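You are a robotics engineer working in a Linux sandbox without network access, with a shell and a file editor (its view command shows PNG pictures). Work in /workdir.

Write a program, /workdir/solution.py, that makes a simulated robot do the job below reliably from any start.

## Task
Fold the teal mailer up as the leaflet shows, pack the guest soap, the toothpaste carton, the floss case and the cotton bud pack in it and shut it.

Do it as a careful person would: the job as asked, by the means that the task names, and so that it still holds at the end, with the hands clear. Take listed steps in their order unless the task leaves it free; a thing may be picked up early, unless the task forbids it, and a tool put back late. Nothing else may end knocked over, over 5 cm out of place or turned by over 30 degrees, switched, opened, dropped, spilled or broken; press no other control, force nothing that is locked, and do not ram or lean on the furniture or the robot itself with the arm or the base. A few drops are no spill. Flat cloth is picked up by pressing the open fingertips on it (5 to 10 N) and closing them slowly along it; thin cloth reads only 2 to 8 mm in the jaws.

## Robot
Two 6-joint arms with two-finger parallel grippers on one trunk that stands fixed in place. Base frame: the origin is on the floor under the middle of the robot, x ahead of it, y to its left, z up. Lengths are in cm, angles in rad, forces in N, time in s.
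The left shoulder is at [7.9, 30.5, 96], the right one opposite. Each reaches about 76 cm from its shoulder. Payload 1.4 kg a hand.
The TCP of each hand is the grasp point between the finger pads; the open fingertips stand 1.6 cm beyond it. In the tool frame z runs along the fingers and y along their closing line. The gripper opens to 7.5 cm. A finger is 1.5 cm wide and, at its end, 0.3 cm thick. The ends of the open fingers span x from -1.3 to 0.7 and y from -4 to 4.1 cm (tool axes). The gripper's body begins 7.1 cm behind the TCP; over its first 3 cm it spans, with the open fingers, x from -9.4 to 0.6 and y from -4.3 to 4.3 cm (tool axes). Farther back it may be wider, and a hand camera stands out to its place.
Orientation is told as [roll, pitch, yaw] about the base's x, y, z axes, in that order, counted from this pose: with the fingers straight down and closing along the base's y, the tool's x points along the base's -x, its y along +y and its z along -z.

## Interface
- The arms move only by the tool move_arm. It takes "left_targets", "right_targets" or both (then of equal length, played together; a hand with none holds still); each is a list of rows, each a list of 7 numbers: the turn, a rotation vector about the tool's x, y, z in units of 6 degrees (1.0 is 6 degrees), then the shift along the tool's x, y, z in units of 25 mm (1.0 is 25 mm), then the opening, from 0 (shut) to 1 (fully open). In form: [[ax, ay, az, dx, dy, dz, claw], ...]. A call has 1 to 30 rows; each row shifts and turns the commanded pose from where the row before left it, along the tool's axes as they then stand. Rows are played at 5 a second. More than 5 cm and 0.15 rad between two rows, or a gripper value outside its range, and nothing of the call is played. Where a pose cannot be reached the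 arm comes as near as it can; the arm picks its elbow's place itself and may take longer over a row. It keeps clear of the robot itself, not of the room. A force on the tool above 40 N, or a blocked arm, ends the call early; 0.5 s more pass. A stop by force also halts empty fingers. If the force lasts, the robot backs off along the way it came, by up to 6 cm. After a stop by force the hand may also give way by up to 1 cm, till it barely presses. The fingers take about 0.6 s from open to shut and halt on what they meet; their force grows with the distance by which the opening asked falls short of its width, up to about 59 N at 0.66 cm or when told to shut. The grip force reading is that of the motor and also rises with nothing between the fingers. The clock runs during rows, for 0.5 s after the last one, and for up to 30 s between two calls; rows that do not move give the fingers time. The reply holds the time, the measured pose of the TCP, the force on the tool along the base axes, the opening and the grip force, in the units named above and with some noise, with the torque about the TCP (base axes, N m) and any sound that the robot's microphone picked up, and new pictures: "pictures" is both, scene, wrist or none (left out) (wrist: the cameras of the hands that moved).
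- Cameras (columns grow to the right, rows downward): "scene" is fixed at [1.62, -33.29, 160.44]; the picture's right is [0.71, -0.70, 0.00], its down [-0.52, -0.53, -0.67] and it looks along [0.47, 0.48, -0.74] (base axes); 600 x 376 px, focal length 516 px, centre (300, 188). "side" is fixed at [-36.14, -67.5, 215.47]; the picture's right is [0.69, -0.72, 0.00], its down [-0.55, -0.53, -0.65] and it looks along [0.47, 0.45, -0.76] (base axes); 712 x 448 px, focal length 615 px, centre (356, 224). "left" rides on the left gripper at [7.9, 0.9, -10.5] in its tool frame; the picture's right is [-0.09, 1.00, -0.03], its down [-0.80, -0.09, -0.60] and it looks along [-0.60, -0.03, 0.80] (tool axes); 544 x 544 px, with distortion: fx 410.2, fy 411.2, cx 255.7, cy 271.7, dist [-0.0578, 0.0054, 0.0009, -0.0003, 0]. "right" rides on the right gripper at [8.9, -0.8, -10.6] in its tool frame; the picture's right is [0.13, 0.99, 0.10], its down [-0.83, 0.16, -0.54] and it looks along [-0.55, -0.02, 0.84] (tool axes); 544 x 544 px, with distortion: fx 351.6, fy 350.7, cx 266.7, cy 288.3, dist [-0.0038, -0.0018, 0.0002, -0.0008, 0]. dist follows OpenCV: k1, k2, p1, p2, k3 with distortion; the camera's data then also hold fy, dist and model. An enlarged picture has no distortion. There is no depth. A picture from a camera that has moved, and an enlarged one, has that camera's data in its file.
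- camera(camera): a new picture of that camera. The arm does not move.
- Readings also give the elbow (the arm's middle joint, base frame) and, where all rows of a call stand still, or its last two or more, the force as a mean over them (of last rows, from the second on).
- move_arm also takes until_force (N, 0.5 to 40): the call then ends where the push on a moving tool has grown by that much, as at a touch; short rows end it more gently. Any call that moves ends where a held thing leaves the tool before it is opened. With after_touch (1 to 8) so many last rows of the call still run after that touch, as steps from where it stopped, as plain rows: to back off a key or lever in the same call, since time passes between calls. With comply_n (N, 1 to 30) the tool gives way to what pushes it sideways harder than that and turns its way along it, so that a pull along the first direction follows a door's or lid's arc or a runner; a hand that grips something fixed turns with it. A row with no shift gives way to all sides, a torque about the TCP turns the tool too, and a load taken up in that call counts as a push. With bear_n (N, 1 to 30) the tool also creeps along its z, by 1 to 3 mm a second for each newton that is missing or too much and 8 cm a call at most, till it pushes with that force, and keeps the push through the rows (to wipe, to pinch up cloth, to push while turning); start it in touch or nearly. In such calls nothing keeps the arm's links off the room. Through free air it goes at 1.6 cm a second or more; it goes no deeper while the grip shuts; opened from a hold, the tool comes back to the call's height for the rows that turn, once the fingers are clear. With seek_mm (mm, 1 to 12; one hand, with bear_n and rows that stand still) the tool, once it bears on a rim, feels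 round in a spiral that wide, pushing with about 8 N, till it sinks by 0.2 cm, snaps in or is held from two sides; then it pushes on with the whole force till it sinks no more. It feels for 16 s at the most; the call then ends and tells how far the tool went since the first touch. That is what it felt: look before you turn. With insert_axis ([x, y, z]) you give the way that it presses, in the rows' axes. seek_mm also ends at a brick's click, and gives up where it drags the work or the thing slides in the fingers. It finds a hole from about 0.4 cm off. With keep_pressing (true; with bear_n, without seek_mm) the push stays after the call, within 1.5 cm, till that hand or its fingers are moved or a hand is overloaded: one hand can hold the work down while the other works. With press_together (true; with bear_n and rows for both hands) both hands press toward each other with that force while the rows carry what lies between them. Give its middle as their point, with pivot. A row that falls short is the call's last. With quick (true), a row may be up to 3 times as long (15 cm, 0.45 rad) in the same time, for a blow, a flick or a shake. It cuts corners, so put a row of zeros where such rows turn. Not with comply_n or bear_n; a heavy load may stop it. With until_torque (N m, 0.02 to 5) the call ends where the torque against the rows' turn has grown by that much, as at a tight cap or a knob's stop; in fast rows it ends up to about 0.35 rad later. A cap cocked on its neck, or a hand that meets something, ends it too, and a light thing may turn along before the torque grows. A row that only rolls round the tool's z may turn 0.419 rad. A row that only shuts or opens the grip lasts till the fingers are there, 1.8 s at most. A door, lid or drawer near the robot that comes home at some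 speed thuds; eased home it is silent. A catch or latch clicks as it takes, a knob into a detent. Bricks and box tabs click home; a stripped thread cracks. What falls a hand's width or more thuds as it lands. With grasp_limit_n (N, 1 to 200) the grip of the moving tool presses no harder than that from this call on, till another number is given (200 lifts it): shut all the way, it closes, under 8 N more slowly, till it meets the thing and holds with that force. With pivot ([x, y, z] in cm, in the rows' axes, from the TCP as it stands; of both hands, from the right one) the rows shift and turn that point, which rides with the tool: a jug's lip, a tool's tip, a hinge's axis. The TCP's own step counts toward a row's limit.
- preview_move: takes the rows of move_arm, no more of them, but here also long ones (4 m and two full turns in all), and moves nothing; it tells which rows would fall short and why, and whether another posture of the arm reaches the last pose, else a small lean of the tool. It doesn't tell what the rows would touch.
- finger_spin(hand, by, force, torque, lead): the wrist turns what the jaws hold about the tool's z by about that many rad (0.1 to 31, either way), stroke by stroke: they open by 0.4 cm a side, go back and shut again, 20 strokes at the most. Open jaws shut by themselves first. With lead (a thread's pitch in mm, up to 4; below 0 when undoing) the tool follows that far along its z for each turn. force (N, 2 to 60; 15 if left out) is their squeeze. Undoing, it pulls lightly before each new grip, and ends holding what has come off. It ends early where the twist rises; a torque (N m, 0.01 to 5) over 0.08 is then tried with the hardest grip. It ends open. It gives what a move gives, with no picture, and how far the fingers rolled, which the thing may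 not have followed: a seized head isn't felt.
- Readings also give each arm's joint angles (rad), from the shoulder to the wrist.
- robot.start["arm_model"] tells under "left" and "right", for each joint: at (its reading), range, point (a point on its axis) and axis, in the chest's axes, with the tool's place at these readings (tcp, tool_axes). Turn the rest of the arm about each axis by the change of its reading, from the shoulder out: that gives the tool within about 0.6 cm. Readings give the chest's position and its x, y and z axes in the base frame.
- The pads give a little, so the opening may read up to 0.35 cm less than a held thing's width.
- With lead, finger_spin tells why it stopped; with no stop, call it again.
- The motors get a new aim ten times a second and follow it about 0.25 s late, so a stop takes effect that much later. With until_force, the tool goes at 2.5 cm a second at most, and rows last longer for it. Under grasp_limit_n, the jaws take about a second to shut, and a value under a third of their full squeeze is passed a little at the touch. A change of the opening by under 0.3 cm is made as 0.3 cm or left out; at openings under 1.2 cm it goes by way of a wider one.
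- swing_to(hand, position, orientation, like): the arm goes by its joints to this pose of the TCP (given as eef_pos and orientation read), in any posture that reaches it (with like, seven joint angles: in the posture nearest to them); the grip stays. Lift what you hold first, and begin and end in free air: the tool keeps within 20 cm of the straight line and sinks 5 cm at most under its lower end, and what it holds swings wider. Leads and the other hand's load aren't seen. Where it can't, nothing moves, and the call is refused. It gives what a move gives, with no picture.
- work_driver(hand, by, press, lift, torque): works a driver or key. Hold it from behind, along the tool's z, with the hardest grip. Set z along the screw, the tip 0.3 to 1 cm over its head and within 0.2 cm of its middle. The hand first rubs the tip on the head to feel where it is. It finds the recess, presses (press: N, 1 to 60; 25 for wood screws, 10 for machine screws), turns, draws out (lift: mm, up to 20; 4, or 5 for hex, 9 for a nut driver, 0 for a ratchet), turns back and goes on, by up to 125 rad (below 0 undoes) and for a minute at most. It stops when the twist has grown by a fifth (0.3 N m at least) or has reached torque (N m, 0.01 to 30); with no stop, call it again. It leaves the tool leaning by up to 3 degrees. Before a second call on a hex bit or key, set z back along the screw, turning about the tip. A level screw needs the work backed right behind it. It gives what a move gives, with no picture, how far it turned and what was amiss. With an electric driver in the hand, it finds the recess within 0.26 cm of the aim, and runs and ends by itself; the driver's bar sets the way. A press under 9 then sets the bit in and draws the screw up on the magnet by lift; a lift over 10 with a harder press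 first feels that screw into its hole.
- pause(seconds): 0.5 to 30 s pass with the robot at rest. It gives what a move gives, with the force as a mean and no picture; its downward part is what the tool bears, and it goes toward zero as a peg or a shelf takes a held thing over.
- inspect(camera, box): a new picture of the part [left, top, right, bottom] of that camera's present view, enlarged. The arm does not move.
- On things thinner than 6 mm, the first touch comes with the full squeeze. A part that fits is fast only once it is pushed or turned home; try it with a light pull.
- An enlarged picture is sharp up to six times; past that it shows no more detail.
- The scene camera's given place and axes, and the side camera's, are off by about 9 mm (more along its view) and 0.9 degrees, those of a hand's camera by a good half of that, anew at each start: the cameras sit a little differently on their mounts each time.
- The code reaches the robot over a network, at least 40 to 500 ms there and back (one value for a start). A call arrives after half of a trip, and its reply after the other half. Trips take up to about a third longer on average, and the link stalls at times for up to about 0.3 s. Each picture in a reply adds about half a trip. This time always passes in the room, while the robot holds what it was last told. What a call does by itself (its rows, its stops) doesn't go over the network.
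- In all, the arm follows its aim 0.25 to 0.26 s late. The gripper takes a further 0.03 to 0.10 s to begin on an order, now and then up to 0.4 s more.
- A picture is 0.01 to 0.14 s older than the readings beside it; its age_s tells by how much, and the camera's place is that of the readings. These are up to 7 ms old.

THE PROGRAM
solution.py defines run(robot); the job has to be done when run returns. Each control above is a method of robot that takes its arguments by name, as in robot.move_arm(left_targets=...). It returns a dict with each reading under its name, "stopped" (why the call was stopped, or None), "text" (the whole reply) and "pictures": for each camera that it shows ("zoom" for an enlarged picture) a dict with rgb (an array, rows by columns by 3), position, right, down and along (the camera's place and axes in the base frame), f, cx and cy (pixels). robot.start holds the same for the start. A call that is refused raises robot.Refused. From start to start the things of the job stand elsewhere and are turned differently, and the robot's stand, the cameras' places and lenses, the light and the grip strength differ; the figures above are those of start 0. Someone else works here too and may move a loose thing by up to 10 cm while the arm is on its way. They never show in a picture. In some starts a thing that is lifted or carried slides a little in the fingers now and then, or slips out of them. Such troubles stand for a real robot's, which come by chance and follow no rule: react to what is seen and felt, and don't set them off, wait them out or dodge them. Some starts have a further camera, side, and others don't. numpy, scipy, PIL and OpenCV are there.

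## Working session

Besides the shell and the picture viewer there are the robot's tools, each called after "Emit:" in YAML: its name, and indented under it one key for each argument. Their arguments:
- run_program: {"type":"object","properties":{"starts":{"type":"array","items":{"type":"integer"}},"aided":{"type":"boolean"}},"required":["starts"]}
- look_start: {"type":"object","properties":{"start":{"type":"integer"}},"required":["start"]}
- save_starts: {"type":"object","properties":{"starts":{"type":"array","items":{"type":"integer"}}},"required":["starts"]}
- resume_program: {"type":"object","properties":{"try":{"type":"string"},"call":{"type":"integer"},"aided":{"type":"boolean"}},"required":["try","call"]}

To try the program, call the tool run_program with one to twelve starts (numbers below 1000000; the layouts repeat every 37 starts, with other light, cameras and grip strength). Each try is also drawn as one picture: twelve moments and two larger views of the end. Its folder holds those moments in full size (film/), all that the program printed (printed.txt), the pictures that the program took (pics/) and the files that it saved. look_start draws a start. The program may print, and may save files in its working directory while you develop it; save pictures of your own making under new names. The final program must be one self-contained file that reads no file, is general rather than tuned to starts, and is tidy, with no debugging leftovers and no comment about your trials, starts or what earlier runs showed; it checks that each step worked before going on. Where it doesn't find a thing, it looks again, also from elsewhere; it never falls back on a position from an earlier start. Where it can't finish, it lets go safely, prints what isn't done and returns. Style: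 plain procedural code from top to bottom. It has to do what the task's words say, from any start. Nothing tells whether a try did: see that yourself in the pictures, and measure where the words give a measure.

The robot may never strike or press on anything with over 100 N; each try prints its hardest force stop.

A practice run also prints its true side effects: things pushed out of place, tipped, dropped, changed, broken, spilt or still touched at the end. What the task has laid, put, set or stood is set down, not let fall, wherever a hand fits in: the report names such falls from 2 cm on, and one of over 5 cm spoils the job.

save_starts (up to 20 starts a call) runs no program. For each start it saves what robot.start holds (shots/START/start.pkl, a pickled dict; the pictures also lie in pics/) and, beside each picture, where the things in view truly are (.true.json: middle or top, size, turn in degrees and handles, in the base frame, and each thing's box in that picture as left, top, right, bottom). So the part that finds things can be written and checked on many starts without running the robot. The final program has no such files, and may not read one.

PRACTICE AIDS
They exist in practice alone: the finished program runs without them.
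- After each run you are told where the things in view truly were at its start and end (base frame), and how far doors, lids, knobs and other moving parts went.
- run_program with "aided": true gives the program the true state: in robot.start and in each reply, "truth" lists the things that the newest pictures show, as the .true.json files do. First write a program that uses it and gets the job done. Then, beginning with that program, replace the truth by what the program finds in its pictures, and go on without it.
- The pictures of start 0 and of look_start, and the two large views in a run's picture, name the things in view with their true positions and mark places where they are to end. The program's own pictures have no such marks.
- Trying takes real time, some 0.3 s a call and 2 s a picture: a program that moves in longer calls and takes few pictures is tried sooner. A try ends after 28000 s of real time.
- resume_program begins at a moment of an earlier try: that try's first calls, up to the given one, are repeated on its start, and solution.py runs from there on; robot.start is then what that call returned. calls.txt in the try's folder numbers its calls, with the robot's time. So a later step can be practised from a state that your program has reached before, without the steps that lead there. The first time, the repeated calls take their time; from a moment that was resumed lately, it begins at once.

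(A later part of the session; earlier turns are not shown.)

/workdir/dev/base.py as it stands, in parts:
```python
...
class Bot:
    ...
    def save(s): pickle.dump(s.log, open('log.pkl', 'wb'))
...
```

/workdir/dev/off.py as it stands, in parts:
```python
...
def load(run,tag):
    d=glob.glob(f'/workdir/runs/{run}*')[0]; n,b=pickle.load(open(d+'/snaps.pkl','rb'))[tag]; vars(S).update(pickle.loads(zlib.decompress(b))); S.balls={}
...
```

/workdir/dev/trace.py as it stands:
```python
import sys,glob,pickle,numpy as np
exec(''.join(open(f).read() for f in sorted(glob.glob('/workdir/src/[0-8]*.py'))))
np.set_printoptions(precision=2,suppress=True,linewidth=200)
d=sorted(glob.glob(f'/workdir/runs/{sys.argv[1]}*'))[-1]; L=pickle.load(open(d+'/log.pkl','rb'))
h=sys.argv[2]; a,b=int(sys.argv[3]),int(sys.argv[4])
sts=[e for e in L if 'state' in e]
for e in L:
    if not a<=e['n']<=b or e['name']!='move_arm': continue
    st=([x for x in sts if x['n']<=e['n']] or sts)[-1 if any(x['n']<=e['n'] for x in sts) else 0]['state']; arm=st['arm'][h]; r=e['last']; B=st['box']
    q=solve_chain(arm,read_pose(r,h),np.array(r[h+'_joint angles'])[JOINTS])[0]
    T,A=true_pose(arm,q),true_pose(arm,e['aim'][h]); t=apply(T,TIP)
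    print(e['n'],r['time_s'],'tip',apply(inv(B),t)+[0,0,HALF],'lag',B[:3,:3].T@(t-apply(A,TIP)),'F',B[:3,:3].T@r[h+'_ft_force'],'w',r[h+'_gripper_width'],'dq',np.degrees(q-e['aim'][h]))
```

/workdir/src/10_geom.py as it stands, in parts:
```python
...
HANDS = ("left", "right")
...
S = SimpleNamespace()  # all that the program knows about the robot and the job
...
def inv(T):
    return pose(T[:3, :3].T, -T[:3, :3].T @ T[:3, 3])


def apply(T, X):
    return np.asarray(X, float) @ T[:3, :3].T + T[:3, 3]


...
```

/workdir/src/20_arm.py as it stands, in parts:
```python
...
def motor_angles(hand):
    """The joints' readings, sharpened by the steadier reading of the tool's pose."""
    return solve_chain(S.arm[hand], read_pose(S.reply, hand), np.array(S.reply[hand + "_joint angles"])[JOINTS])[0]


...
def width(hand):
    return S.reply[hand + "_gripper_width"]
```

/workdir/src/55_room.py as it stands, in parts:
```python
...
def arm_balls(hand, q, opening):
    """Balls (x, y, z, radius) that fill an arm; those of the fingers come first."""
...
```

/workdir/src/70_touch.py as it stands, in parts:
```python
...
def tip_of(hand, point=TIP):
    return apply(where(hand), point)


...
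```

Emit:
resume_program:
  try: "038_start12"
  call: 136
  aided: true

```text
start 12: the program ran to its end; ended at 277 s after 6 calls; force stops 0; side effects: kit box is still touched; picture: runs/039_start12/film.png
truly, at the start (base frame, cm): teal mailer middle [43.4, -0.2, 73.6], turned -156.0 degrees; guest soap middle [31.8, -34.0, 74.5], turned 145.0 degrees; teal mailer inside top [43.6, -0.6, 73.8], turned -156.0 degrees; toothpaste carton middle [44.9, 27.2, 74.5], turned 177.0 degrees; floss case middle [40.2, -30.4, 74.3], turned -172.0 degrees; cotton bud pack middle [28.5, 38.1, 74.4], turned 172.0 degrees; teal mailer right front ear middle [28.3, 2.8, 73.6], turned to -0.0 degrees (shut 90.0, open 0.0); teal mailer front wall middle [39.8, 8.0, 73.6], turned to 0.0 degrees (shut 90.0, open 0.0); teal mailer right back ear middle [35.4, -13.3, 73.6], turned to 0.0 degrees (shut 90.0, open 0.0); teal mailer right wall top middle [28.0, -6.9, 73.6], turned to 0.0 degrees (shut 90.0, open 0.0); teal mailer right outer wall middle [31.1, -5.6, 73.6], turned to -0.0 degrees (shut 90.0, open 0.0); teal mailer right inner wall middle [25.0, -8.3, 73.6], turned to 0.0 degrees (shut 90.0, open 0.0); teal mailer right lid wing middle [40.1, -21.1, 73.6], turned to 0.0 degrees (shut 90.0, open 0.0); teal mailer back wall middle [47.0, -8.4, 73.6], turned to -0.0 degrees (shut 90.0, open 0.0); teal mailer left front ear middle [51.4, 13.0, 73.6], turned to -0.0 degrees (shut 90.0, open 0.0); teal mailer lid middle [50.5, -16.4, 73.6], turned to -0.0 degrees (shut 90.0, open 0.0)
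truly, at the end (base frame, cm): teal mailer middle [40.1, 5.0, 73.6], turned -174.0 degrees; guest soap middle [31.8, -34.0, 74.5], turned 145.0 degrees; teal mailer inside top [40.2, 4.6, 73.8], turned -174.0 degrees; toothpaste carton middle [44.9, 27.2, 74.5], turned 177.0 degrees; floss case middle [40.2, -30.4, 74.3], turned -172.0 degrees; cotton bud pack middle [28.5, 38.1, 74.4], turned 172.0 degrees; teal mailer back wall middle [40.7, -0.9, 76.7], turned to 89.7 degrees (shut 90.0, open 0.0); teal mailer front wall middle [39.3, 13.9, 73.6], turned to 0.0 degrees (shut 90.0, open 0.0); teal mailer right outer wall middle [26.8, 3.7, 73.6], turned to 0.0 degrees (shut 90.0, open 0.0); teal mailer right back ear middle [28.9, -3.7, 76.5], turned to -38.9 degrees (shut 90.0, open 0.0); teal mailer right wall top middle [23.4, 3.4, 73.6], turned to -0.0 degrees (shut 90.0, open 0.0); teal mailer right front ear middle [26.7, 12.6, 73.6], turned to 0.0 degrees (shut 90.0, open 0.0); teal mailer lid middle [41.0, -3.7, 84.7], turned to -29.8 degrees (shut 90.0, open 0.0); teal mailer right lid wing middle [29.6, -4.9, 84.8], turned to 0.2 degrees (shut 90.0, open 0.0); teal mailer right inner wall middle [20.1, 3.1, 73.6], turned to -0.0 degrees (shut 90.0, open 0.0); teal mailer left front ear middle [51.8, 15.0, 73.6], turned to 0.0 degrees (shut 90.0, open 0.0)
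truly, parts that move: teal mailer right front ear turns from 90 (shut) to 0 (open) degrees: -0 at the start, -0 to -0 on the way, 0 at the end; teal mailer front wall turns from 90 (shut) to 0 (open) degrees: 0 at the start, 0 to 0 on the way, 0 at the end; teal mailer right back ear turns from 90 (shut) to 0 (open) degrees: 0 at the start, -68.7 to 0.1 on the way, -38.9 at the end; teal mailer right wall top turns from 90 (shut) to 0 (open) degrees: 0 at the start, 0 to 0 on the way, -0 at the end; teal mailer right outer wall turns from 90 (shut) to 0 (open) degrees: -0 at the start, -0 to -0 on the way, 0 at the end; teal mailer right inner wall turns from 90 (shut) to 0 (open) degrees: 0 at the start, 0 to 0 on the way, -0 at the end; teal mailer right lid wing turns from 90 (shut) to 0 (open) degrees: 0 at the start, 0 to 0.2 on the way, 0.2 at the end; teal mailer back wall turns from 90 (shut) to 0 (open) degrees: -0 at the start, -0 to 158 on the way, 89.7 at the end
    r body-lid 1.5 mate 29.8 room 0.96
  !! 142 stopped in row 14 (left hand): the arm was blocked (arm near the other arm); the commanded pose is now the measured one []
Traceback (most recent call last):
  File "solution.py", line 1039, in run
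    main(robot)
    ~~~~^^^^^^^
  File "solution.py", line 1140, in main
    lift_edge(F, 'front', 4, 14)
    ~~~~~~~~~^^^^^^^^^^^^^^^^^^^
  File "solution.py", line 1134, in lift_edge
    prise_once(hand, hinge, hinge.length, push, 27 if S.angles.get(name, 0) < 2 else 36); look('prised')
    ~~~~~~~~~~^^^^^^^^^^^^^^^^^^^^^^^^^^^^^^^^^^^^^^^^^^^^^^^^^^^^^^^^^^^^^^^^^^^^^^^^^^
  File "solution.py", line 910, in prise_once
    reach(hand, placed(R, edge + 1.3 * hinge.flat + UP, pad), 1.0, 3)
    ~~~~~^^^^^^^^^^^^^^^^^^^^^^^^^^^^^^^^^^^^^^^^^^^^^^^^^^^^^^^^^^^^
  File "solution.py", line 575, in reach
    travel(hand, q, grip)
    ~~~~~~^^^^^^^^^^^^^^^
  File "solution.py", line 565, in travel
    raise Failed(f"the {hand} arm was stopped on its way: {S.halt}")
<run_path>.Failed: the left arm was stopped on its way: stopped in row 14 (left hand): the arm was blocked (arm near the other arm); the commanded pose is now the measured one
```

```bash
cd /workdir && python3 dev/trace.py 039 left 141 142 2>&1 | tail -1; cat > dev/k6.py <<'E'
exec(open('/workdir/dev/off.py').read()); load('038','back')
L=pickle.load(open(glob.glob('/workdir/runs/039*/log.pkl')[0],'rb'))
for e in L[-2:]:
    S.reply=e['last']; print(e['n'],[ (apply(inv(S.box),tip_of(h)),S.reply[h+'_ft_force']) for h in HANDS])
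    a,b=[arm_balls(h,motor_angles(h),width(h)/7.5) for h in HANDS]
    d=np.linalg.norm(a[:,None,:3]-b[None,:,:3],axis=2)-a[:,None,3]-b[None,:,3]; i,j=np.unravel_index(d.argmin(),d.shape); print(d.min(),i-len(a),j-len(b))
print(L[-1]['reply']['text'][:300])
E
python3 dev/k6.py; python3 -c "
from PIL import Image
im=Image.open('/workdir/runs/039_start12/film.png'); im.crop((0,600,640,1000)).save('/workdir/m.png')"
```

```text
IndexError: list index out of range
141 [(array([  6.58, -38.67,  21.75]), [-0.5, -1.0, -0.1]), (array([4.75, 1.06, 0.08]), [0.0, 0.7, 21.3])]
29.795541338586837 -28 -16
142 [(array([  2.91, -12.37,   5.26]), [0.4, 0.2, -0.4]), (array([4.55, 0.81, 0.52]), [0.6, -0.4, 5.9])]
3.523425047915924 -37 -32
time_s: 277.1
left_eef_pos: [35.96, 17.18, 80.46]
left_orientation: [-0.194, 0.082, 0.115]
left_ft_force: [0.4, 0.2, -0.4]
left_moment: [-0.02, 0.0, 0.0]
left_gripper_width: 7.51
left_gripper_force: 0.2
left_joint angles: [0.25, 0.555, 0.0, 1.876, 0.717, 1.361, 0.372]
left_elbow: [21.4, 26.1, 118.41
```

View /workdir/m.png

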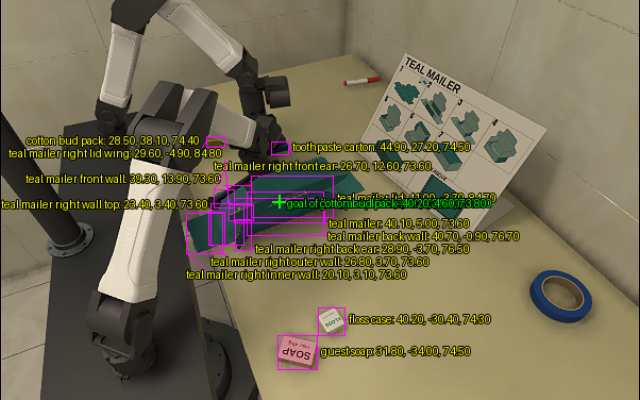

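```bash
cd /workdir && ls && ls src dev && wc -l src/*.py dev/lib.py && cat mk.py
```

```text
dev
m.png
m2.png
mk.py
mk.sh
mont.py
mosaic.npy
pics
runs
shots
solution.py
src
start0
dev:
a1.py
a2.py
a3.py
a4.py
a5.py
a6.py
an.py
base.py
body.pkl
coll.pkl
e1.py
e2.py
e3.py
e4.py
k1.py
k2.py
k3.py
k3b.py
k4.py
k5.py
k6.py
k7.py
k8.py
lib.py
off.py
pics.py
tops.py
trace.py
vis.py
x1.py
x10.py
x11.py
x12.py
x13.py
x14.py
x15.py
x16.py
x17.py
x18.py
x19.py
x2.py
x20.py
x21.py
x22.py
x23.py
x3.py
x4.py
x5.py
x6.py
x7.py
x8.py
x9.py

src:
10_geom.py
20_arm.py
30_move.py
40_see.py
50_model.py
55_room.py
60_calib.py
70_touch.py
90_dev.py
  107 src/10_geom.py
  115 src/20_arm.py
  103 src/30_move.py
   72 src/40_see.py
   69 src/50_model.py
  117 src/55_room.py
  238 src/60_calib.py
  160 src/70_touch.py
   82 src/90_dev.py
   71 dev/lib.py
 1134 total
#!/usr/bin/env python3
"""mk.py exp.py [run_dir tag]: build a dev solution.py"""
import sys,glob,pickle,base64
src=''.join(open(f).read() for f in sorted(glob.glob('/workdir/src/[0-8]*.py')))+open('/workdir/src/90_dev.py').read()
res=None
if len(sys.argv)>2:
    d=glob.glob(f'/workdir/runs/{sys.argv[2]}*')[0]
    n,b=pickle.load(open(d+'/snaps.pkl','rb'))[sys.argv[3]]; res=(n,base64.b64encode(b).decode()); print('resume',d.split('/')[-1],n)
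src+=f'RESUME = {res!r}\n'+open('/workdir/dev/lib.py').read()+open('/workdir/dev/'+sys.argv[1]).read()
compile(src,'solution.py','exec'); open('/workdir/solution.py','w').write(src)
```

```bash
cd /workdir && cat src/10_geom.py src/20_arm.py src/30_move.py
```

```text
import math
from types import SimpleNamespace

import cv2
import numpy as np
from scipy.ndimage import map_coordinates
from scipy.optimize import least_squares
from scipy.spatial.transform import Rotation

HANDS = ("left", "right")
UP = np.array([0.0, 0.0, 1.0])
S = SimpleNamespace()  # all that the program knows about the robot and the job


class Failed(Exception):
    """A step could not be done."""


# ---------------------------------------------------------------- geometry

def unit(v):
    v = np.asarray(v, float)
    return v / (np.linalg.norm(v) + 1e-12)


def cross(a, b):
    return np.array([a[1] * b[2] - a[2] * b[1], a[2] * b[0] - a[0] * b[2], a[0] * b[1] - a[1] * b[0]])


def rot(v):
    """Rotation matrix of a rotation vector."""
    a = math.sqrt(v[0] * v[0] + v[1] * v[1] + v[2] * v[2])
    if a < 1e-12:
        return np.eye(3)
    x, y, z, c, s = v[0] / a, v[1] / a, v[2] / a, math.cos(a), math.sin(a)
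    t = 1 - c
    return np.array([[c + x * x * t, x * y * t - z * s, x * z * t + y * s],
                     [x * y * t + z * s, c + y * y * t, y * z * t - x * s],
                     [x * z * t - y * s, y * z * t + x * s, c + z * z * t]])


def turn(axis, degrees):
    return rot(unit(axis) * math.radians(degrees))


def rotvec(R):
    v = np.array([R[2, 1] - R[1, 2], R[0, 2] - R[2, 0], R[1, 0] - R[0, 1]]) / 2
    s, c = math.sqrt(v @ v), (R[0, 0] + R[1, 1] + R[2, 2] - 1) / 2
    if c < -0.9:
        return Rotation.from_matrix(R).as_rotvec()
    return v * (math.atan2(s, c) / s) if s > 1e-9 else v


def pose(R=None, p=(0, 0, 0)):
    T = np.eye(4)
    if R is not None:
        T[:3, :3] = R
    T[:3, 3] = p
    return T


def inv(T):
    return pose(T[:3, :3].T, -T[:3, :3].T @ T[:3, 3])


def apply(T, X):
    return np.asarray(X, float) @ T[:3, :3].T + T[:3, 3]


def nudge(x):
    """Pose of a shift x[:3] and a rotation vector x[3:]."""
    return pose(rot(x[3:6]), x[:3])


def offset(T):
    return np.concatenate([T[:3, 3], rotvec(T[:3, :3])])


def shifted(T, d):
    return pose(T[:3, :3], T[:3, 3] + np.asarray(d, float))


def blend(A, B, t):
    return pose(A[:3, :3] @ rot(t * rotvec(A[:3, :3].T @ B[:3, :3])), A[:3, 3] + t * (B[:3, 3] - A[:3, 3]))


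def upright(x, y, z, yaw):
    return pose(turn(UP, yaw), (x, y, z))


def yaw_of(T):
    return math.degrees(math.atan2(T[1, 0], T[0, 0]))


def wrap(degrees):
    return (degrees + 180) % 360 - 180


def heading(degrees):
    return np.array([math.cos(math.radians(degrees)), math.sin(math.radians(degrees)), 0.0])


def orthonormal(R):
    u, _, vt = np.linalg.svd(R)
    return u @ vt


# ---------------------------------------------------------------- arm model

JOINTS = [0, 1, 3, 4, 5, 6]
TOOL_DOWN = np.diag([-1.0, 1.0, -1.0])
TIP = np.array([-0.08, 0.0, 1.6])  # middle of the shut fingers' end, tool frame
STIFFNESS = np.array([80.0, 80.0, 80.0, 10.0, 10.0, 10.0])  # of the joints, N m a radian
LINK_MASSES = (1.5, 1.0, 0.45, 0.4, 0.7)
# Errors of an arm: its mount (6), its joints' zeros (6), their sag under load (4), its camera's seat (6).
ERROR_MEAN = np.r_[np.zeros(12), np.radians([0.04, 0.04, 0.2, 0.1]), np.zeros(6)]
ERROR_SPREAD = np.r_[1.5, 1.0, 1.0, np.radians([0.5, 0.6, 0.3, 0.7, 0.8, 0.8, 3.5, 2.0, 2.5, 0.04, 0.06, 0.15, 0.2]),
                     0.4, 0.4, 0.8, np.radians([0.4, 0.4, 0.4])]


def new_arm(start, hand):
    model = start["arm_model"][hand]
    chest = pose(orthonormal(np.array(start["chest axes"]).T), start["chest position"])
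    arm = SimpleNamespace(
        at=np.array(model["at"])[JOINTS], limits=np.array(model["range"])[JOINTS],
        points=apply(chest, np.array(model["point"])[JOINTS]),
        axes=np.array([unit(chest[:3, :3] @ a) for a in np.array(model["axis"])[JOINTS]]),
        tool=chest @ pose(orthonormal(np.array(model["tool_axes"]).T), model["tcp"]),
        error=ERROR_MEAN.copy(), aim=read_pose(start, hand), grip=min(1.0, start[hand + "_gripper_width"] / 7.5),
        side=1 if hand == "left" else -1, views=[], tips=None, lens=None, seat=None)
    arm.aim_joints = np.array(start[hand + "_joint angles"])[JOINTS]
    return arm


def read_pose(reply, hand):
    return pose(Rotation.from_euler("xyz", reply[hand + "_orientation"]).as_matrix() @ TOOL_DOWN, reply[hand + "_eef_pos"])


def chain(arm, q):
    """Tool pose, joint axes and joint places at the joint angles q."""
    R, p, axes, points = np.eye(3), np.zeros(3), [], []
    for axis, point, angle in zip(arm.axes, arm.points, q - arm.at):
        axes.append(R @ axis)
        points.append(R @ point + p)
        R = R @ rot(axis * angle)
        p = points[-1] - R @ point
    return pose(R, p) @ arm.tool, np.array(axes), np.array(points)


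def gravity_load(arm, q):
    T, axes, points = chain(arm, q)
    centres = [(points[1] + points[2]) / 2, (points[2] + points[3]) / 2, points[4], points[5], apply(T, (-4.4, 0, -9))]
    load = np.zeros(4)
    for j in range(1, 5):
        lever = sum(m * (c - points[j]) for m, c in zip(LINK_MASSES[j - 1:], centres[j - 1:]))
        load[j - 1] = 0.0981 * (axes[j][1] * lever[0] - axes[j][0] * lever[1])
    return load


def mount(arm, error):
    return pose(p=arm.points[0]) @ nudge(error[:6]) @ pose(p=-arm.points[0])


def joint_slip(error, load):
    return error[6:12] + np.r_[0, error[12:16] * load, 0]


def true_pose(arm, q, error=None, load=None):
    """Where the tool really is when the motors read q."""
    error = arm.error if error is None else error
    load = gravity_load(arm, q) if load is None else load
    return mount(arm, error) @ chain(arm, q + joint_slip(error, load))[0]


def solve_chain(arm, target, q, rounds=40):
    """Joint angles for a tool pose of the ideal arm, and what is left of the distance."""
    weight, miss = np.array([1, 1, 1, 20, 20, 20.0]), 1e9
    for _ in range(rounds):
        T, axes, points = chain(arm, q)
        e = np.concatenate([target[:3, 3] - T[:3, 3], rotvec(target[:3, :3] @ T[:3, :3].T)]) * weight
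        before, miss = miss, math.sqrt(e @ e)
        if miss < 2e-3 or abs(before - miss) < 1e-4:
            break
        J = np.vstack([np.cross(axes, T[:3, 3] - points).T, axes.T]) * weight[:, None]
        step = np.linalg.solve(J.T @ J + 0.3 * np.eye(6), J.T @ e)
        q = np.clip(q + step * min(1, 0.4 / (np.abs(step).max() + 1e-9)), arm.limits[:, 0] - 0.15, arm.limits[:, 1] + 0.15)
    return q, miss


def solve(arm, target, q):
    """Motor angles that bring the tool truly to the target, and their room to the joints' ends (below 0: out of reach)."""
    real, miss = solve_chain(arm, inv(mount(arm, arm.error)) @ target, q + arm.error[6:12])
    q = real - joint_slip(arm.error, gravity_load(arm, real))
    room = min((q - arm.limits[:, 0]).min(), (arm.limits[:, 1] - q).min(), q[2] - 0.42)
    return q, room if miss < 0.02 else min(room, 0) - miss


def bearing_on(hand, target, force, point=TIP):
    """The pose to aim at so that a point of the tool, held up at the target, pushes with a force."""
    arm = S.arm[hand]
    q = solve(arm, target, arm.aim_joints)[0]
    T, axes, points = chain(arm, q)
    return true_pose(arm, q + np.cross(axes, apply(T, point) - points) @ np.asarray(force, float) / 100 / STIFFNESS)


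def motor_angles(hand):
    """The joints' readings, sharpened by the steadier reading of the tool's pose."""
    return solve_chain(S.arm[hand], read_pose(S.reply, hand), np.array(S.reply[hand + "_joint angles"])[JOINTS])[0]


def where(hand):
    return true_pose(S.arm[hand], motor_angles(hand))


def aimed(hand):
    return true_pose(S.arm[hand], S.arm[hand].aim_joints)


def width(hand):
    return S.reply[hand + "_gripper_width"]


# ---------------------------------------------------------------- motion

def call(name, **arguments):
    reply = getattr(S.robot, name)(**arguments)
    if "left_eef_pos" in reply:
        S.reply, S.balls = reply, {}
    return reply


def resync(hand):
    arm = S.arm[hand]
    arm.aim, arm.aim_joints = read_pose(S.reply, hand), motor_angles(hand)


def play(tracks, **options):
    """Play lists of (motor angles, opening), one for each moving hand. Tells whether all rows ran."""
    count = max(len(track) for track in tracks.values())
    for first in range(0, count, 30):
        rows = {}
        for hand, track in tracks.items():
            arm, rows[hand + "_targets"] = S.arm[hand], []
            for i in range(first, min(first + 30, count)):
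                q, grip = track[min(i, len(track) - 1)]
                T = chain(arm, q)[0]
                step = offset(inv(arm.aim) @ T)
                rows[hand + "_targets"].append([*map(float, step[3:] / math.radians(6)), *map(float, step[:3] / 2.5), float(grip)])
                arm.aim, arm.aim_joints, arm.grip = T, q, grip
        reply = call("move_arm", pictures="none", **rows, **options)
        if reply["stopped"] or any("reach" in key for key in reply):
            S.halt = reply["stopped"] or next(str(reply[key]) for key in reply if "reach" in key)
            for hand in tracks:
                resync(hand)
            return False
    return True


def steps_between(A, B, pace):
    d = offset(inv(A) @ B)
    return max(1, math.ceil(max(np.linalg.norm(d[:3]) / pace, np.linalg.norm(d[3:]) / min(0.11, 0.09 * pace)) - 1e-6))


def follow(paths, pace=2.5, grips=None, rest=0, **options):
    """Move the hands through lists of true tool poses at pace cm a row. grips holds an opening, or one for each pose."""
    grips = grips or {}
    tracks = {hand: [] for hand in paths}
    last = {hand: (aimed(hand), S.arm[hand].aim_joints) for hand in paths}
    for k in range(max(len(path) for path in paths.values())):
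        goals = {hand: path[min(k, len(path) - 1)] for hand, path in paths.items()}
        count = max(steps_between(last[hand][0], goal, pace) for hand, goal in goals.items())
        for hand, goal in goals.items():
            begin, q = last[hand]
            openings = np.atleast_1d(grips.get(hand, S.arm[hand].grip))
            for i in range(count):
                q, room = solve(S.arm[hand], blend(begin, goal, (i + 1) / count), q)
                if room < 0:
                    raise Failed(f"the {hand} hand cannot reach {np.round(goal[:3, 3], 1)}")
                tracks[hand].append((q, np.interp(k - 1 + (i + 1) / count, range(len(openings)), openings)))
            last[hand] = goal, q
    return play({hand: track + track[-1:] * rest for hand, track in tracks.items()}, **options)


def go(hand, *path, grip=None, **options):
    return follow({hand: path}, grips=None if grip is None else {hand: grip}, **options)


def set_grip(hand, opening, **options):
    return play({hand: [(S.arm[hand].aim_joints, opening)] * 2}, **options)


def joint_track(arm, begin, end, pace=3.0):
    """Motor angles on the straight way through joint space, in steps that a row can take."""
    count = 1
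    while True:
        track = [begin + (end - begin) * i / count for i in range(count + 1)]
        poses = [chain(arm, q)[0] for q in track]
        need = max(steps_between(a, b, pace) for a, b in zip(poses, poses[1:]))
        if need == 1:
            return track[1:]
        count = count * need if count == 1 else count + max(1, count // 6)


def swing(goals, grips=None, rest=0):
    """Move the hands through joint space to motor angles."""
    return play({hand: [(q, (grips or {}).get(hand, S.arm[hand].grip))
                        for q in joint_track(S.arm[hand], S.arm[hand].aim_joints, goal) + [goal] * rest]
                 for hand, goal in goals.items()})


def posture(hand, target):
    """Motor angles for a true tool pose, found from a plain posture, and their room."""
    arm = S.arm[hand]
    bearing = math.atan2(target[1, 3] - arm.points[0][1], target[0, 3] - arm.points[0][0])
    roll = math.radians(wrap(math.degrees(math.atan2(-target[0, 1], target[1, 1]) - bearing)))
    return solve(arm, target, np.array([-arm.side * bearing, 0.6, 1.5, 0.8, 1.57, arm.side * roll]))


def tool(tip, facing, lean=0.0, toward=0.0, point=TIP):
    """Tool pose with a point of it at tip. Upright, its camera would look toward the heading facing;
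    the fingers then lean by some degrees so that they point toward another heading."""
    R = turn(cross(heading(toward), UP), lean) @ turn(UP, facing) @ TOOL_DOWN
    return pose(R, np.asarray(tip, float) - R @ point)
```

```bash
cd /workdir && cat src/40_see.py src/50_model.py src/55_room.py
```

```text
# ---------------------------------------------------------------- cameras

def camera_pose(picture):
    return pose(orthonormal(np.array([picture["right"], picture["down"], picture["along"]]).T), picture["position"])


def project(lens, camera, X):
    c = (np.asarray(X, float) - camera[:3, 3]) @ camera[:3, :3]
    z = np.maximum(c[..., 2], 0.5)
    x, y = c[..., 0] / z, c[..., 1] / z
    if lens.get("dist") is not None:
        k1, k2, p1, p2, k3 = lens["dist"]
        r2 = np.minimum(x * x + y * y, 2.0)
        d = 1 + r2 * (k1 + r2 * (k2 + r2 * k3))
        x, y = x * d + 2 * p1 * x * y + p2 * (r2 + 2 * x * x), y * d + p1 * (r2 + 2 * y * y) + 2 * p2 * x * y
    return np.stack([lens["f"] * x + lens["cx"] - 0.5, lens.get("fy", lens["f"]) * y + lens["cy"] - 0.5], -1)


def hand_hulls(opening):
    """Corner points of the convex pieces of a gripper, in its tool frame."""
    cuts = [(1.6, -0.7, 0.22), (-1.0, -3.1, 0.65), (-3.5, -5.5, 1.55), (-5.3, -9.4, 2.3), (-6.6, -9.4, 2.3)]
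    hulls = [[(x, s * (opening / 2 + y), z) for z, back, thick in pair for x in (back, 0.6) for y in (0, thick)]
             for s in (1, -1) for pair in zip(cuts, cuts[1:])]
    hulls.append([(x, y, z) for x in (-9.4, 0.7) for y in (-4.4, 4.4) for z in (-6.2, -9.5)])
    return [np.array(hull, float) for hull in hulls]


def cover(lens, camera, hulls, grow):
    """Mask of what some convex pieces cover in a picture."""
    mask = np.zeros(lens["rgb"].shape[:2], np.uint8)
    for hull in hulls:
        if ((hull - camera[:3, 3]) @ camera[:3, 2]).max() > 1:
            cv2.fillConvexPoly(mask, cv2.convexHull(np.clip(project(lens, camera, hull), -9999, 9999).astype(np.int32)), 1)
    return cv2.dilate(mask, np.ones((2 * grow + 1, 2 * grow + 1), np.uint8)) > 0


def smooth(rgb, sigma):
    return cv2.GaussianBlur(rgb.astype(np.float32), (0, 0), sigma)


def teal_mask(rgb):
    r, g, b = cv2.split(smooth(rgb, 1.0))
    return (g - r > 0.17 * (g + r) + 2) & (b < 1.35 * g) & (b > 0.6 * g)


def sample(image, uv, outside=0.0):
    return map_coordinates(image, [uv[..., 1], uv[..., 0]], order=1, cval=outside)


def find_steps(image, uv, normals, reach):
    """Places near uv where the image falls most steeply along the normals, and by how much."""
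    t = np.arange(-reach - 1, reach + 1.01, 0.5)
    values = sample(image, uv[:, None] + t[None, :, None] * normals[:, None], np.nan)
    fall, t = np.nan_to_num(values[:, :-4] - values[:, 4:]), t[2:-2]
    best = np.argmax(fall * (1 - 0.3 * (t / reach) ** 2), 1)
    i, k = np.clip(best, 1, len(t) - 2), np.arange(len(uv))
    a, b, c = fall[k, i - 1], fall[k, i], fall[k, i + 1]
    shift = t[i] + 0.25 * np.clip((a - c) / np.minimum(a - 2 * b + c, -1e-6), -2, 2)
    return uv + shift[:, None] * normals, np.where(best == i, b, 0)


def edge_normals(lens, camera, X, along, outward):
    uv = project(lens, camera, X)
    tangent = project(lens, camera, X + 0.05 * along) - uv
    normals = np.c_[tangent[:, 1], -tangent[:, 0]] / (np.linalg.norm(tangent, axis=1)[:, None] + 1e-9)
    return uv, normals * np.sign(np.sum(normals * (project(lens, camera, X + 0.05 * outward) - uv), 1))[:, None]


def hidden(mask, uv):
    return sample(mask.astype(np.float32), uv, 1.0) > 0.01


# ---------------------------------------------------------------- the mailer
# Its frame lies in the middle of the floor panel: x to its right, y to its back, z up.

HALF = 0.15  # half the board's thickness


def mirrored(points):
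    return points + [(-x, y) for x, y in points[::-1]]


def cut_panels():
    """For each panel: its parent, a point of its crease, the way it extends from there, and its outline when flat."""
    panels = {
        "floor": (None, (0, 0), (0, 1), mirrored([(10.33, -5.9), (10.33, 5.9)])),
        "front": ("floor", (0, -5.9), (0, -1), mirrored([(0.55, -11.05), (0.95, -11.45), (1.1, -12.0), (10.12, -12.0), (10.12, -5.9)])),
        "back": ("floor", (0, 5.9), (0, 1), mirrored([(10.12, 5.9), (10.12, 12.0)])),
        "lid": ("back", (0, 12.0), (0, 1), mirrored([(9.34, 12.0), (9.34, 23.53)])),
        "flap": ("lid", (0, 23.45), (0, 1), mirrored([(8.82, 23.45), (8.82, 26.8), (8.65, 27.64), (8.18, 28.36), (7.46, 28.83), (6.62, 29.0)]))}
    ear = [(9.98, 6.23), (15.17, 6.23), (15.59, 6.64), (15.59, 10.24), (13.1, 11.62), (9.98, 11.85)]
    wing = [(9.2, 12.28), (9.95, 12.38), (11.0, 12.86), (12.0, 13.68), (12.85, 14.65), (13.7, 15.85), (14.49, 17.17), (14.49, 21.0), (9.2, 22.9)]
    for side, s in (("right ", 1), ("left ", -1)):
        for name, parent, crease, outline in (
                ("front ear", "front", 9.98, [(x, -y) for x, y in ear]), ("back ear", "back", 9.98, ear),
                ("outer", "floor", 10.33, [(10.33, -6.04), (16.58, -6.04), (16.58, 6.04), (10.33, 6.04)]),
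                ("rim", side + "outer", 16.42, [(16.42, -5.66), (17.1, -5.64), (17.1, 5.64), (16.42, 5.66)]),
                ("inner", side + "rim", 17.1, [(17.1, -5.64), (23.16, -5.34), (23.16, 5.34), (17.1, 5.64)]),
                ("wing", "lid", 9.2, wing)):
            panels[side + name] = (parent, (s * crease, 0), (s, 0), [(s * x, y) for x, y in outline])
    return {name: SimpleNamespace(parent=parent, crease=np.array([*crease, 0.0]), way=np.array([*way, 0.0]), outline=np.array(outline, float))
            for name, (parent, crease, way, outline) in panels.items()}


PANELS = cut_panels()


def panel_poses(box, angles):
    """For each panel, the pose that takes its flat coordinates to the base frame."""
    poses = {}
    for name, panel in PANELS.items():
        R = turn(cross(panel.way, UP), angles.get(name, 0.0))
        poses[name] = poses[panel.parent] @ pose(R, panel.crease - R @ panel.crease) if panel.parent else box
    return poses


def border(outline, gap=0.5):
    """Points along an outline, with the outward direction at each."""
    sign = np.sign(np.sum(outline[:, 0] * np.roll(outline[:, 1], -1) - outline[:, 1] * np.roll(outline[:, 0], -1)))
    points, normals = [], []
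    for a, b in zip(outline, np.roll(outline, -1, 0)):
        count = max(1, int(np.linalg.norm(b - a) / gap))
        points += [(*(a + (i + 0.5) / count * (b - a)), 0.0) for i in range(count)]
        normals += [sign * unit([b[1] - a[1], a[0] - b[0], 0])] * count
    return np.array(points), np.array(normals)


def within(outline, point):
    return cv2.pointPolygonTest(outline.astype(np.float32), (float(point[0]), float(point[1])), False) >= 0


def blank_border():
    points, normals = map(np.concatenate, zip(*[border(panel.outline) for panel in PANELS.values()]))
    free = np.array([not any(within(panel.outline, p) for panel in PANELS.values()) for p in points + 0.6 * normals])
    tab = (np.abs(points[:, 0]) > 23) & (np.abs(np.abs(points[:, 1]) - 3.1) < 1.4)
    return points[free & ~tab] + HALF * UP, normals[free & ~tab]


BLANK, BLANK_OUT = blank_border()


# ---------------------------------------------------------------- keeping clear

FINGER_CUTS = [(1.6, -0.7, 0.22), (-1.0, -3.1, 0.65), (-3.5, -5.5, 1.55), (-5.3, -9.4, 2.3)]  # z, back edge, thickness
BODY_BALLS = np.array([(x, y, -8.0, 1.5) for x in (-8.1, -4.4, -0.7) for y in (-3.1, 0, 3.1)] + [(-4.4, 0, z, 3.1) for z in (-11, -14, -17)]
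                      + [(x, 0, -12.6, 0.8) for x in (0, 2, 4, 6)] + [(9.0, 0, -11.8, 2.0)])
WRIST_BALLS = np.array([(3.5, 0, 0, 3.2), (7.0, 0, 0, 3.5), (6.5, 0, -2.5, 2.9), (0.5, 1.2, -5.5, 3.6), (0.5, -1.2, -5.5, 3.6)])


def finger_balls():
    z = np.array([1.45, 0.7, -0.2, -1.2, -2.4, -3.7, -5.2])
    back, thick = (np.interp(-z, [-cut[0] for cut in FINGER_CUTS], [cut[i] for cut in FINGER_CUTS]) for i in (1, 2))
    return np.array([(x, t / 2, h, t / 2) for h, b, t in zip(z, back, thick)
                     for x in np.linspace(b + t / 2, 0.55 - t / 2, 2 + int(-b / 2))])


FINGER_BALLS = finger_balls()


def arm_balls(hand, q, opening):
    """Balls (x, y, z, radius) that fill an arm; those of the fingers come first."""
    arm = S.arm[hand]
    T, axes, points = chain(arm, q + arm.error[6:12])
    finger = FINGER_BALLS + (0, 3.75 * opening, 0, 0)
    gripper = np.vstack([finger, finger * (1, -1, 1, 1), BODY_BALLS])
    wrist, out = apply(T, (-4.4, 0, -16.6)), axes[4] * arm.side
    down = unit(wrist - points[3] - out * (out @ (wrist - points[3])))
    links = [(*(a + t * (b - a)), 3.8) for a, b in ((points[3], points[2]), (points[2], points[1])) for t in np.linspace(0, 1, 6)]
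    balls = np.vstack([np.c_[apply(T, gripper[:, :3]), gripper[:, 3]],
                       np.c_[WRIST_BALLS[:, :3] @ np.array([out, cross(down, out), down]) + wrist, WRIST_BALLS[:, 3]], links])
    balls[:, :3] = apply(mount(arm, arm.error), balls[:, :3])
    return balls


def panel_gaps(balls, poses):
    """For each panel, how far the nearest of some balls is from it."""
    gaps = {}
    for name, T in poses.items():
        p, outline = (balls[:, :3] - T[:3, 3]) @ T[:3, :3], PANELS[name].outline
        beside = np.maximum(0, np.maximum(outline.min(0) - p[:, :2], p[:, :2] - outline.max(0)))
        gaps[name] = (np.sqrt((beside ** 2).sum(1) + p[:, 2] ** 2) - balls[:, 3]).min() - HALF
    return gaps


def ball_gap(a, b):
    return (np.linalg.norm(a[:, None, :3] - b[None, :, :3], axis=2) - a[:, None, 3] - b[None, :, 3]).min()


def other(hand):
    return HANDS[hand == "left"]


def standing_balls(hand):
    """The balls of an arm where it is, and where it is aimed."""
    if hand not in S.balls:
        S.balls[hand] = np.vstack([arm_balls(hand, q, S.arm[hand].grip) for q in (motor_angles(hand), S.arm[hand].aim_joints)])
    return S.balls[hand]


def body_gap(balls):
    """How far some balls are from the plate that the arms stand on, and from the arms' feet."""
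    x, y, z, radius = balls.T
    plate = np.array([x - 16.4, np.abs(y) - 43, z - 85.8])
    foot = np.sqrt((x - 6) ** 2 + (np.abs(y) - 30.5) ** 2 + np.maximum(z - 101, 0) ** 2) - 6.5
    return (np.minimum(np.linalg.norm(np.maximum(plate, 0), axis=0) + np.minimum(plate.max(0), 0), foot) - radius).min()


def gaps(hand, q, opening):
    """How far an arm is from the mailer, the other arm, the things on the table, the leaflet and the robot's body."""
    balls = arm_balls(hand, q, opening)
    near = balls[:-6]
    return np.array([min(panel_gaps(near, panel_poses(S.box, S.angles)).values()),
                     ball_gap(balls, standing_balls(other(hand))),
                     (near[:, 2] - near[:, 3]).min() - S.table - 2.5,
                     (np.maximum(62 - near[:, 0], near[:, 2] - S.table - 34) - near[:, 3]).min(),
                     body_gap(near)])


def free_way(hand, begin, end, opening, need):
    count = 2 + int(np.abs((end - begin) * (45, 45, 35, 25, 20, 13)).max() / 2.5)
    return all((gaps(hand, begin + (end - begin) * t, opening) >= need).all()
               for t in sorted(np.linspace(0, 1, count + 1)[1:-1], key=lambda t: abs(t - 0.5)))


def travel(hand, goal, grip=None, rest=0):
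    """Move a hand to motor angles on a way that is clear of everything."""
    arm, rng = S.arm[hand], np.random.default_rng(0)
    begin, opening = arm.aim_joints, arm.grip if grip is None else grip
    wide = max(opening, arm.grip)
    need = np.minimum(2.0, np.minimum(gaps(hand, begin, wide), gaps(hand, goal, wide)) - 0.3)
    ways = [[goal]]
    for spread in np.repeat([0.15, 0.3, 0.5], 40):
        lifted = [np.clip(q + rng.normal((-0.4 * spread, -spread, 0, 0, 0, 0), spread), *(arm.limits + (0.05, -0.05)).T) for q in (begin, goal)]
        ways += [[(lifted[0] + lifted[1]) / 2, goal], lifted + [goal]]
    for way in ways:
        if all(q[2] > 0.45 and (gaps(hand, q, wide) >= need).all() for q in way[:-1]) and all(
                free_way(hand, a, b, wide, need) for a, b in zip([begin] + way, way)):
            track = [q for a, b in zip([begin] + way, way) for q in joint_track(arm, a, b)] + [goal] * rest
            if not play({hand: [(q, opening) for q in track]}):
                raise Failed(f"the {hand} arm was stopped on its way: {S.halt}")
            return
    raise Failed(f"there is no clear way for the {hand} arm")


def reach(hand, target, grip=None, back=5.0):
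    """Bring a hand to a pose; it comes the last centimetres along its fingers."""
    q, room = posture(hand, target @ pose(p=(0, 0, -back)))
    if room < 0:
        raise Failed(f"the {hand} hand cannot reach {np.round(target[:3, 3], 1)}")
    travel(hand, q, grip)
    go(hand, target, pace=1.5)


def withdraw(hand, back=5.0, grip=None):
    """Draw a hand back along its fingers."""
    go(hand, where(hand) @ pose(p=(0, 0, -back)), pace=1.5, grip=grip)
```

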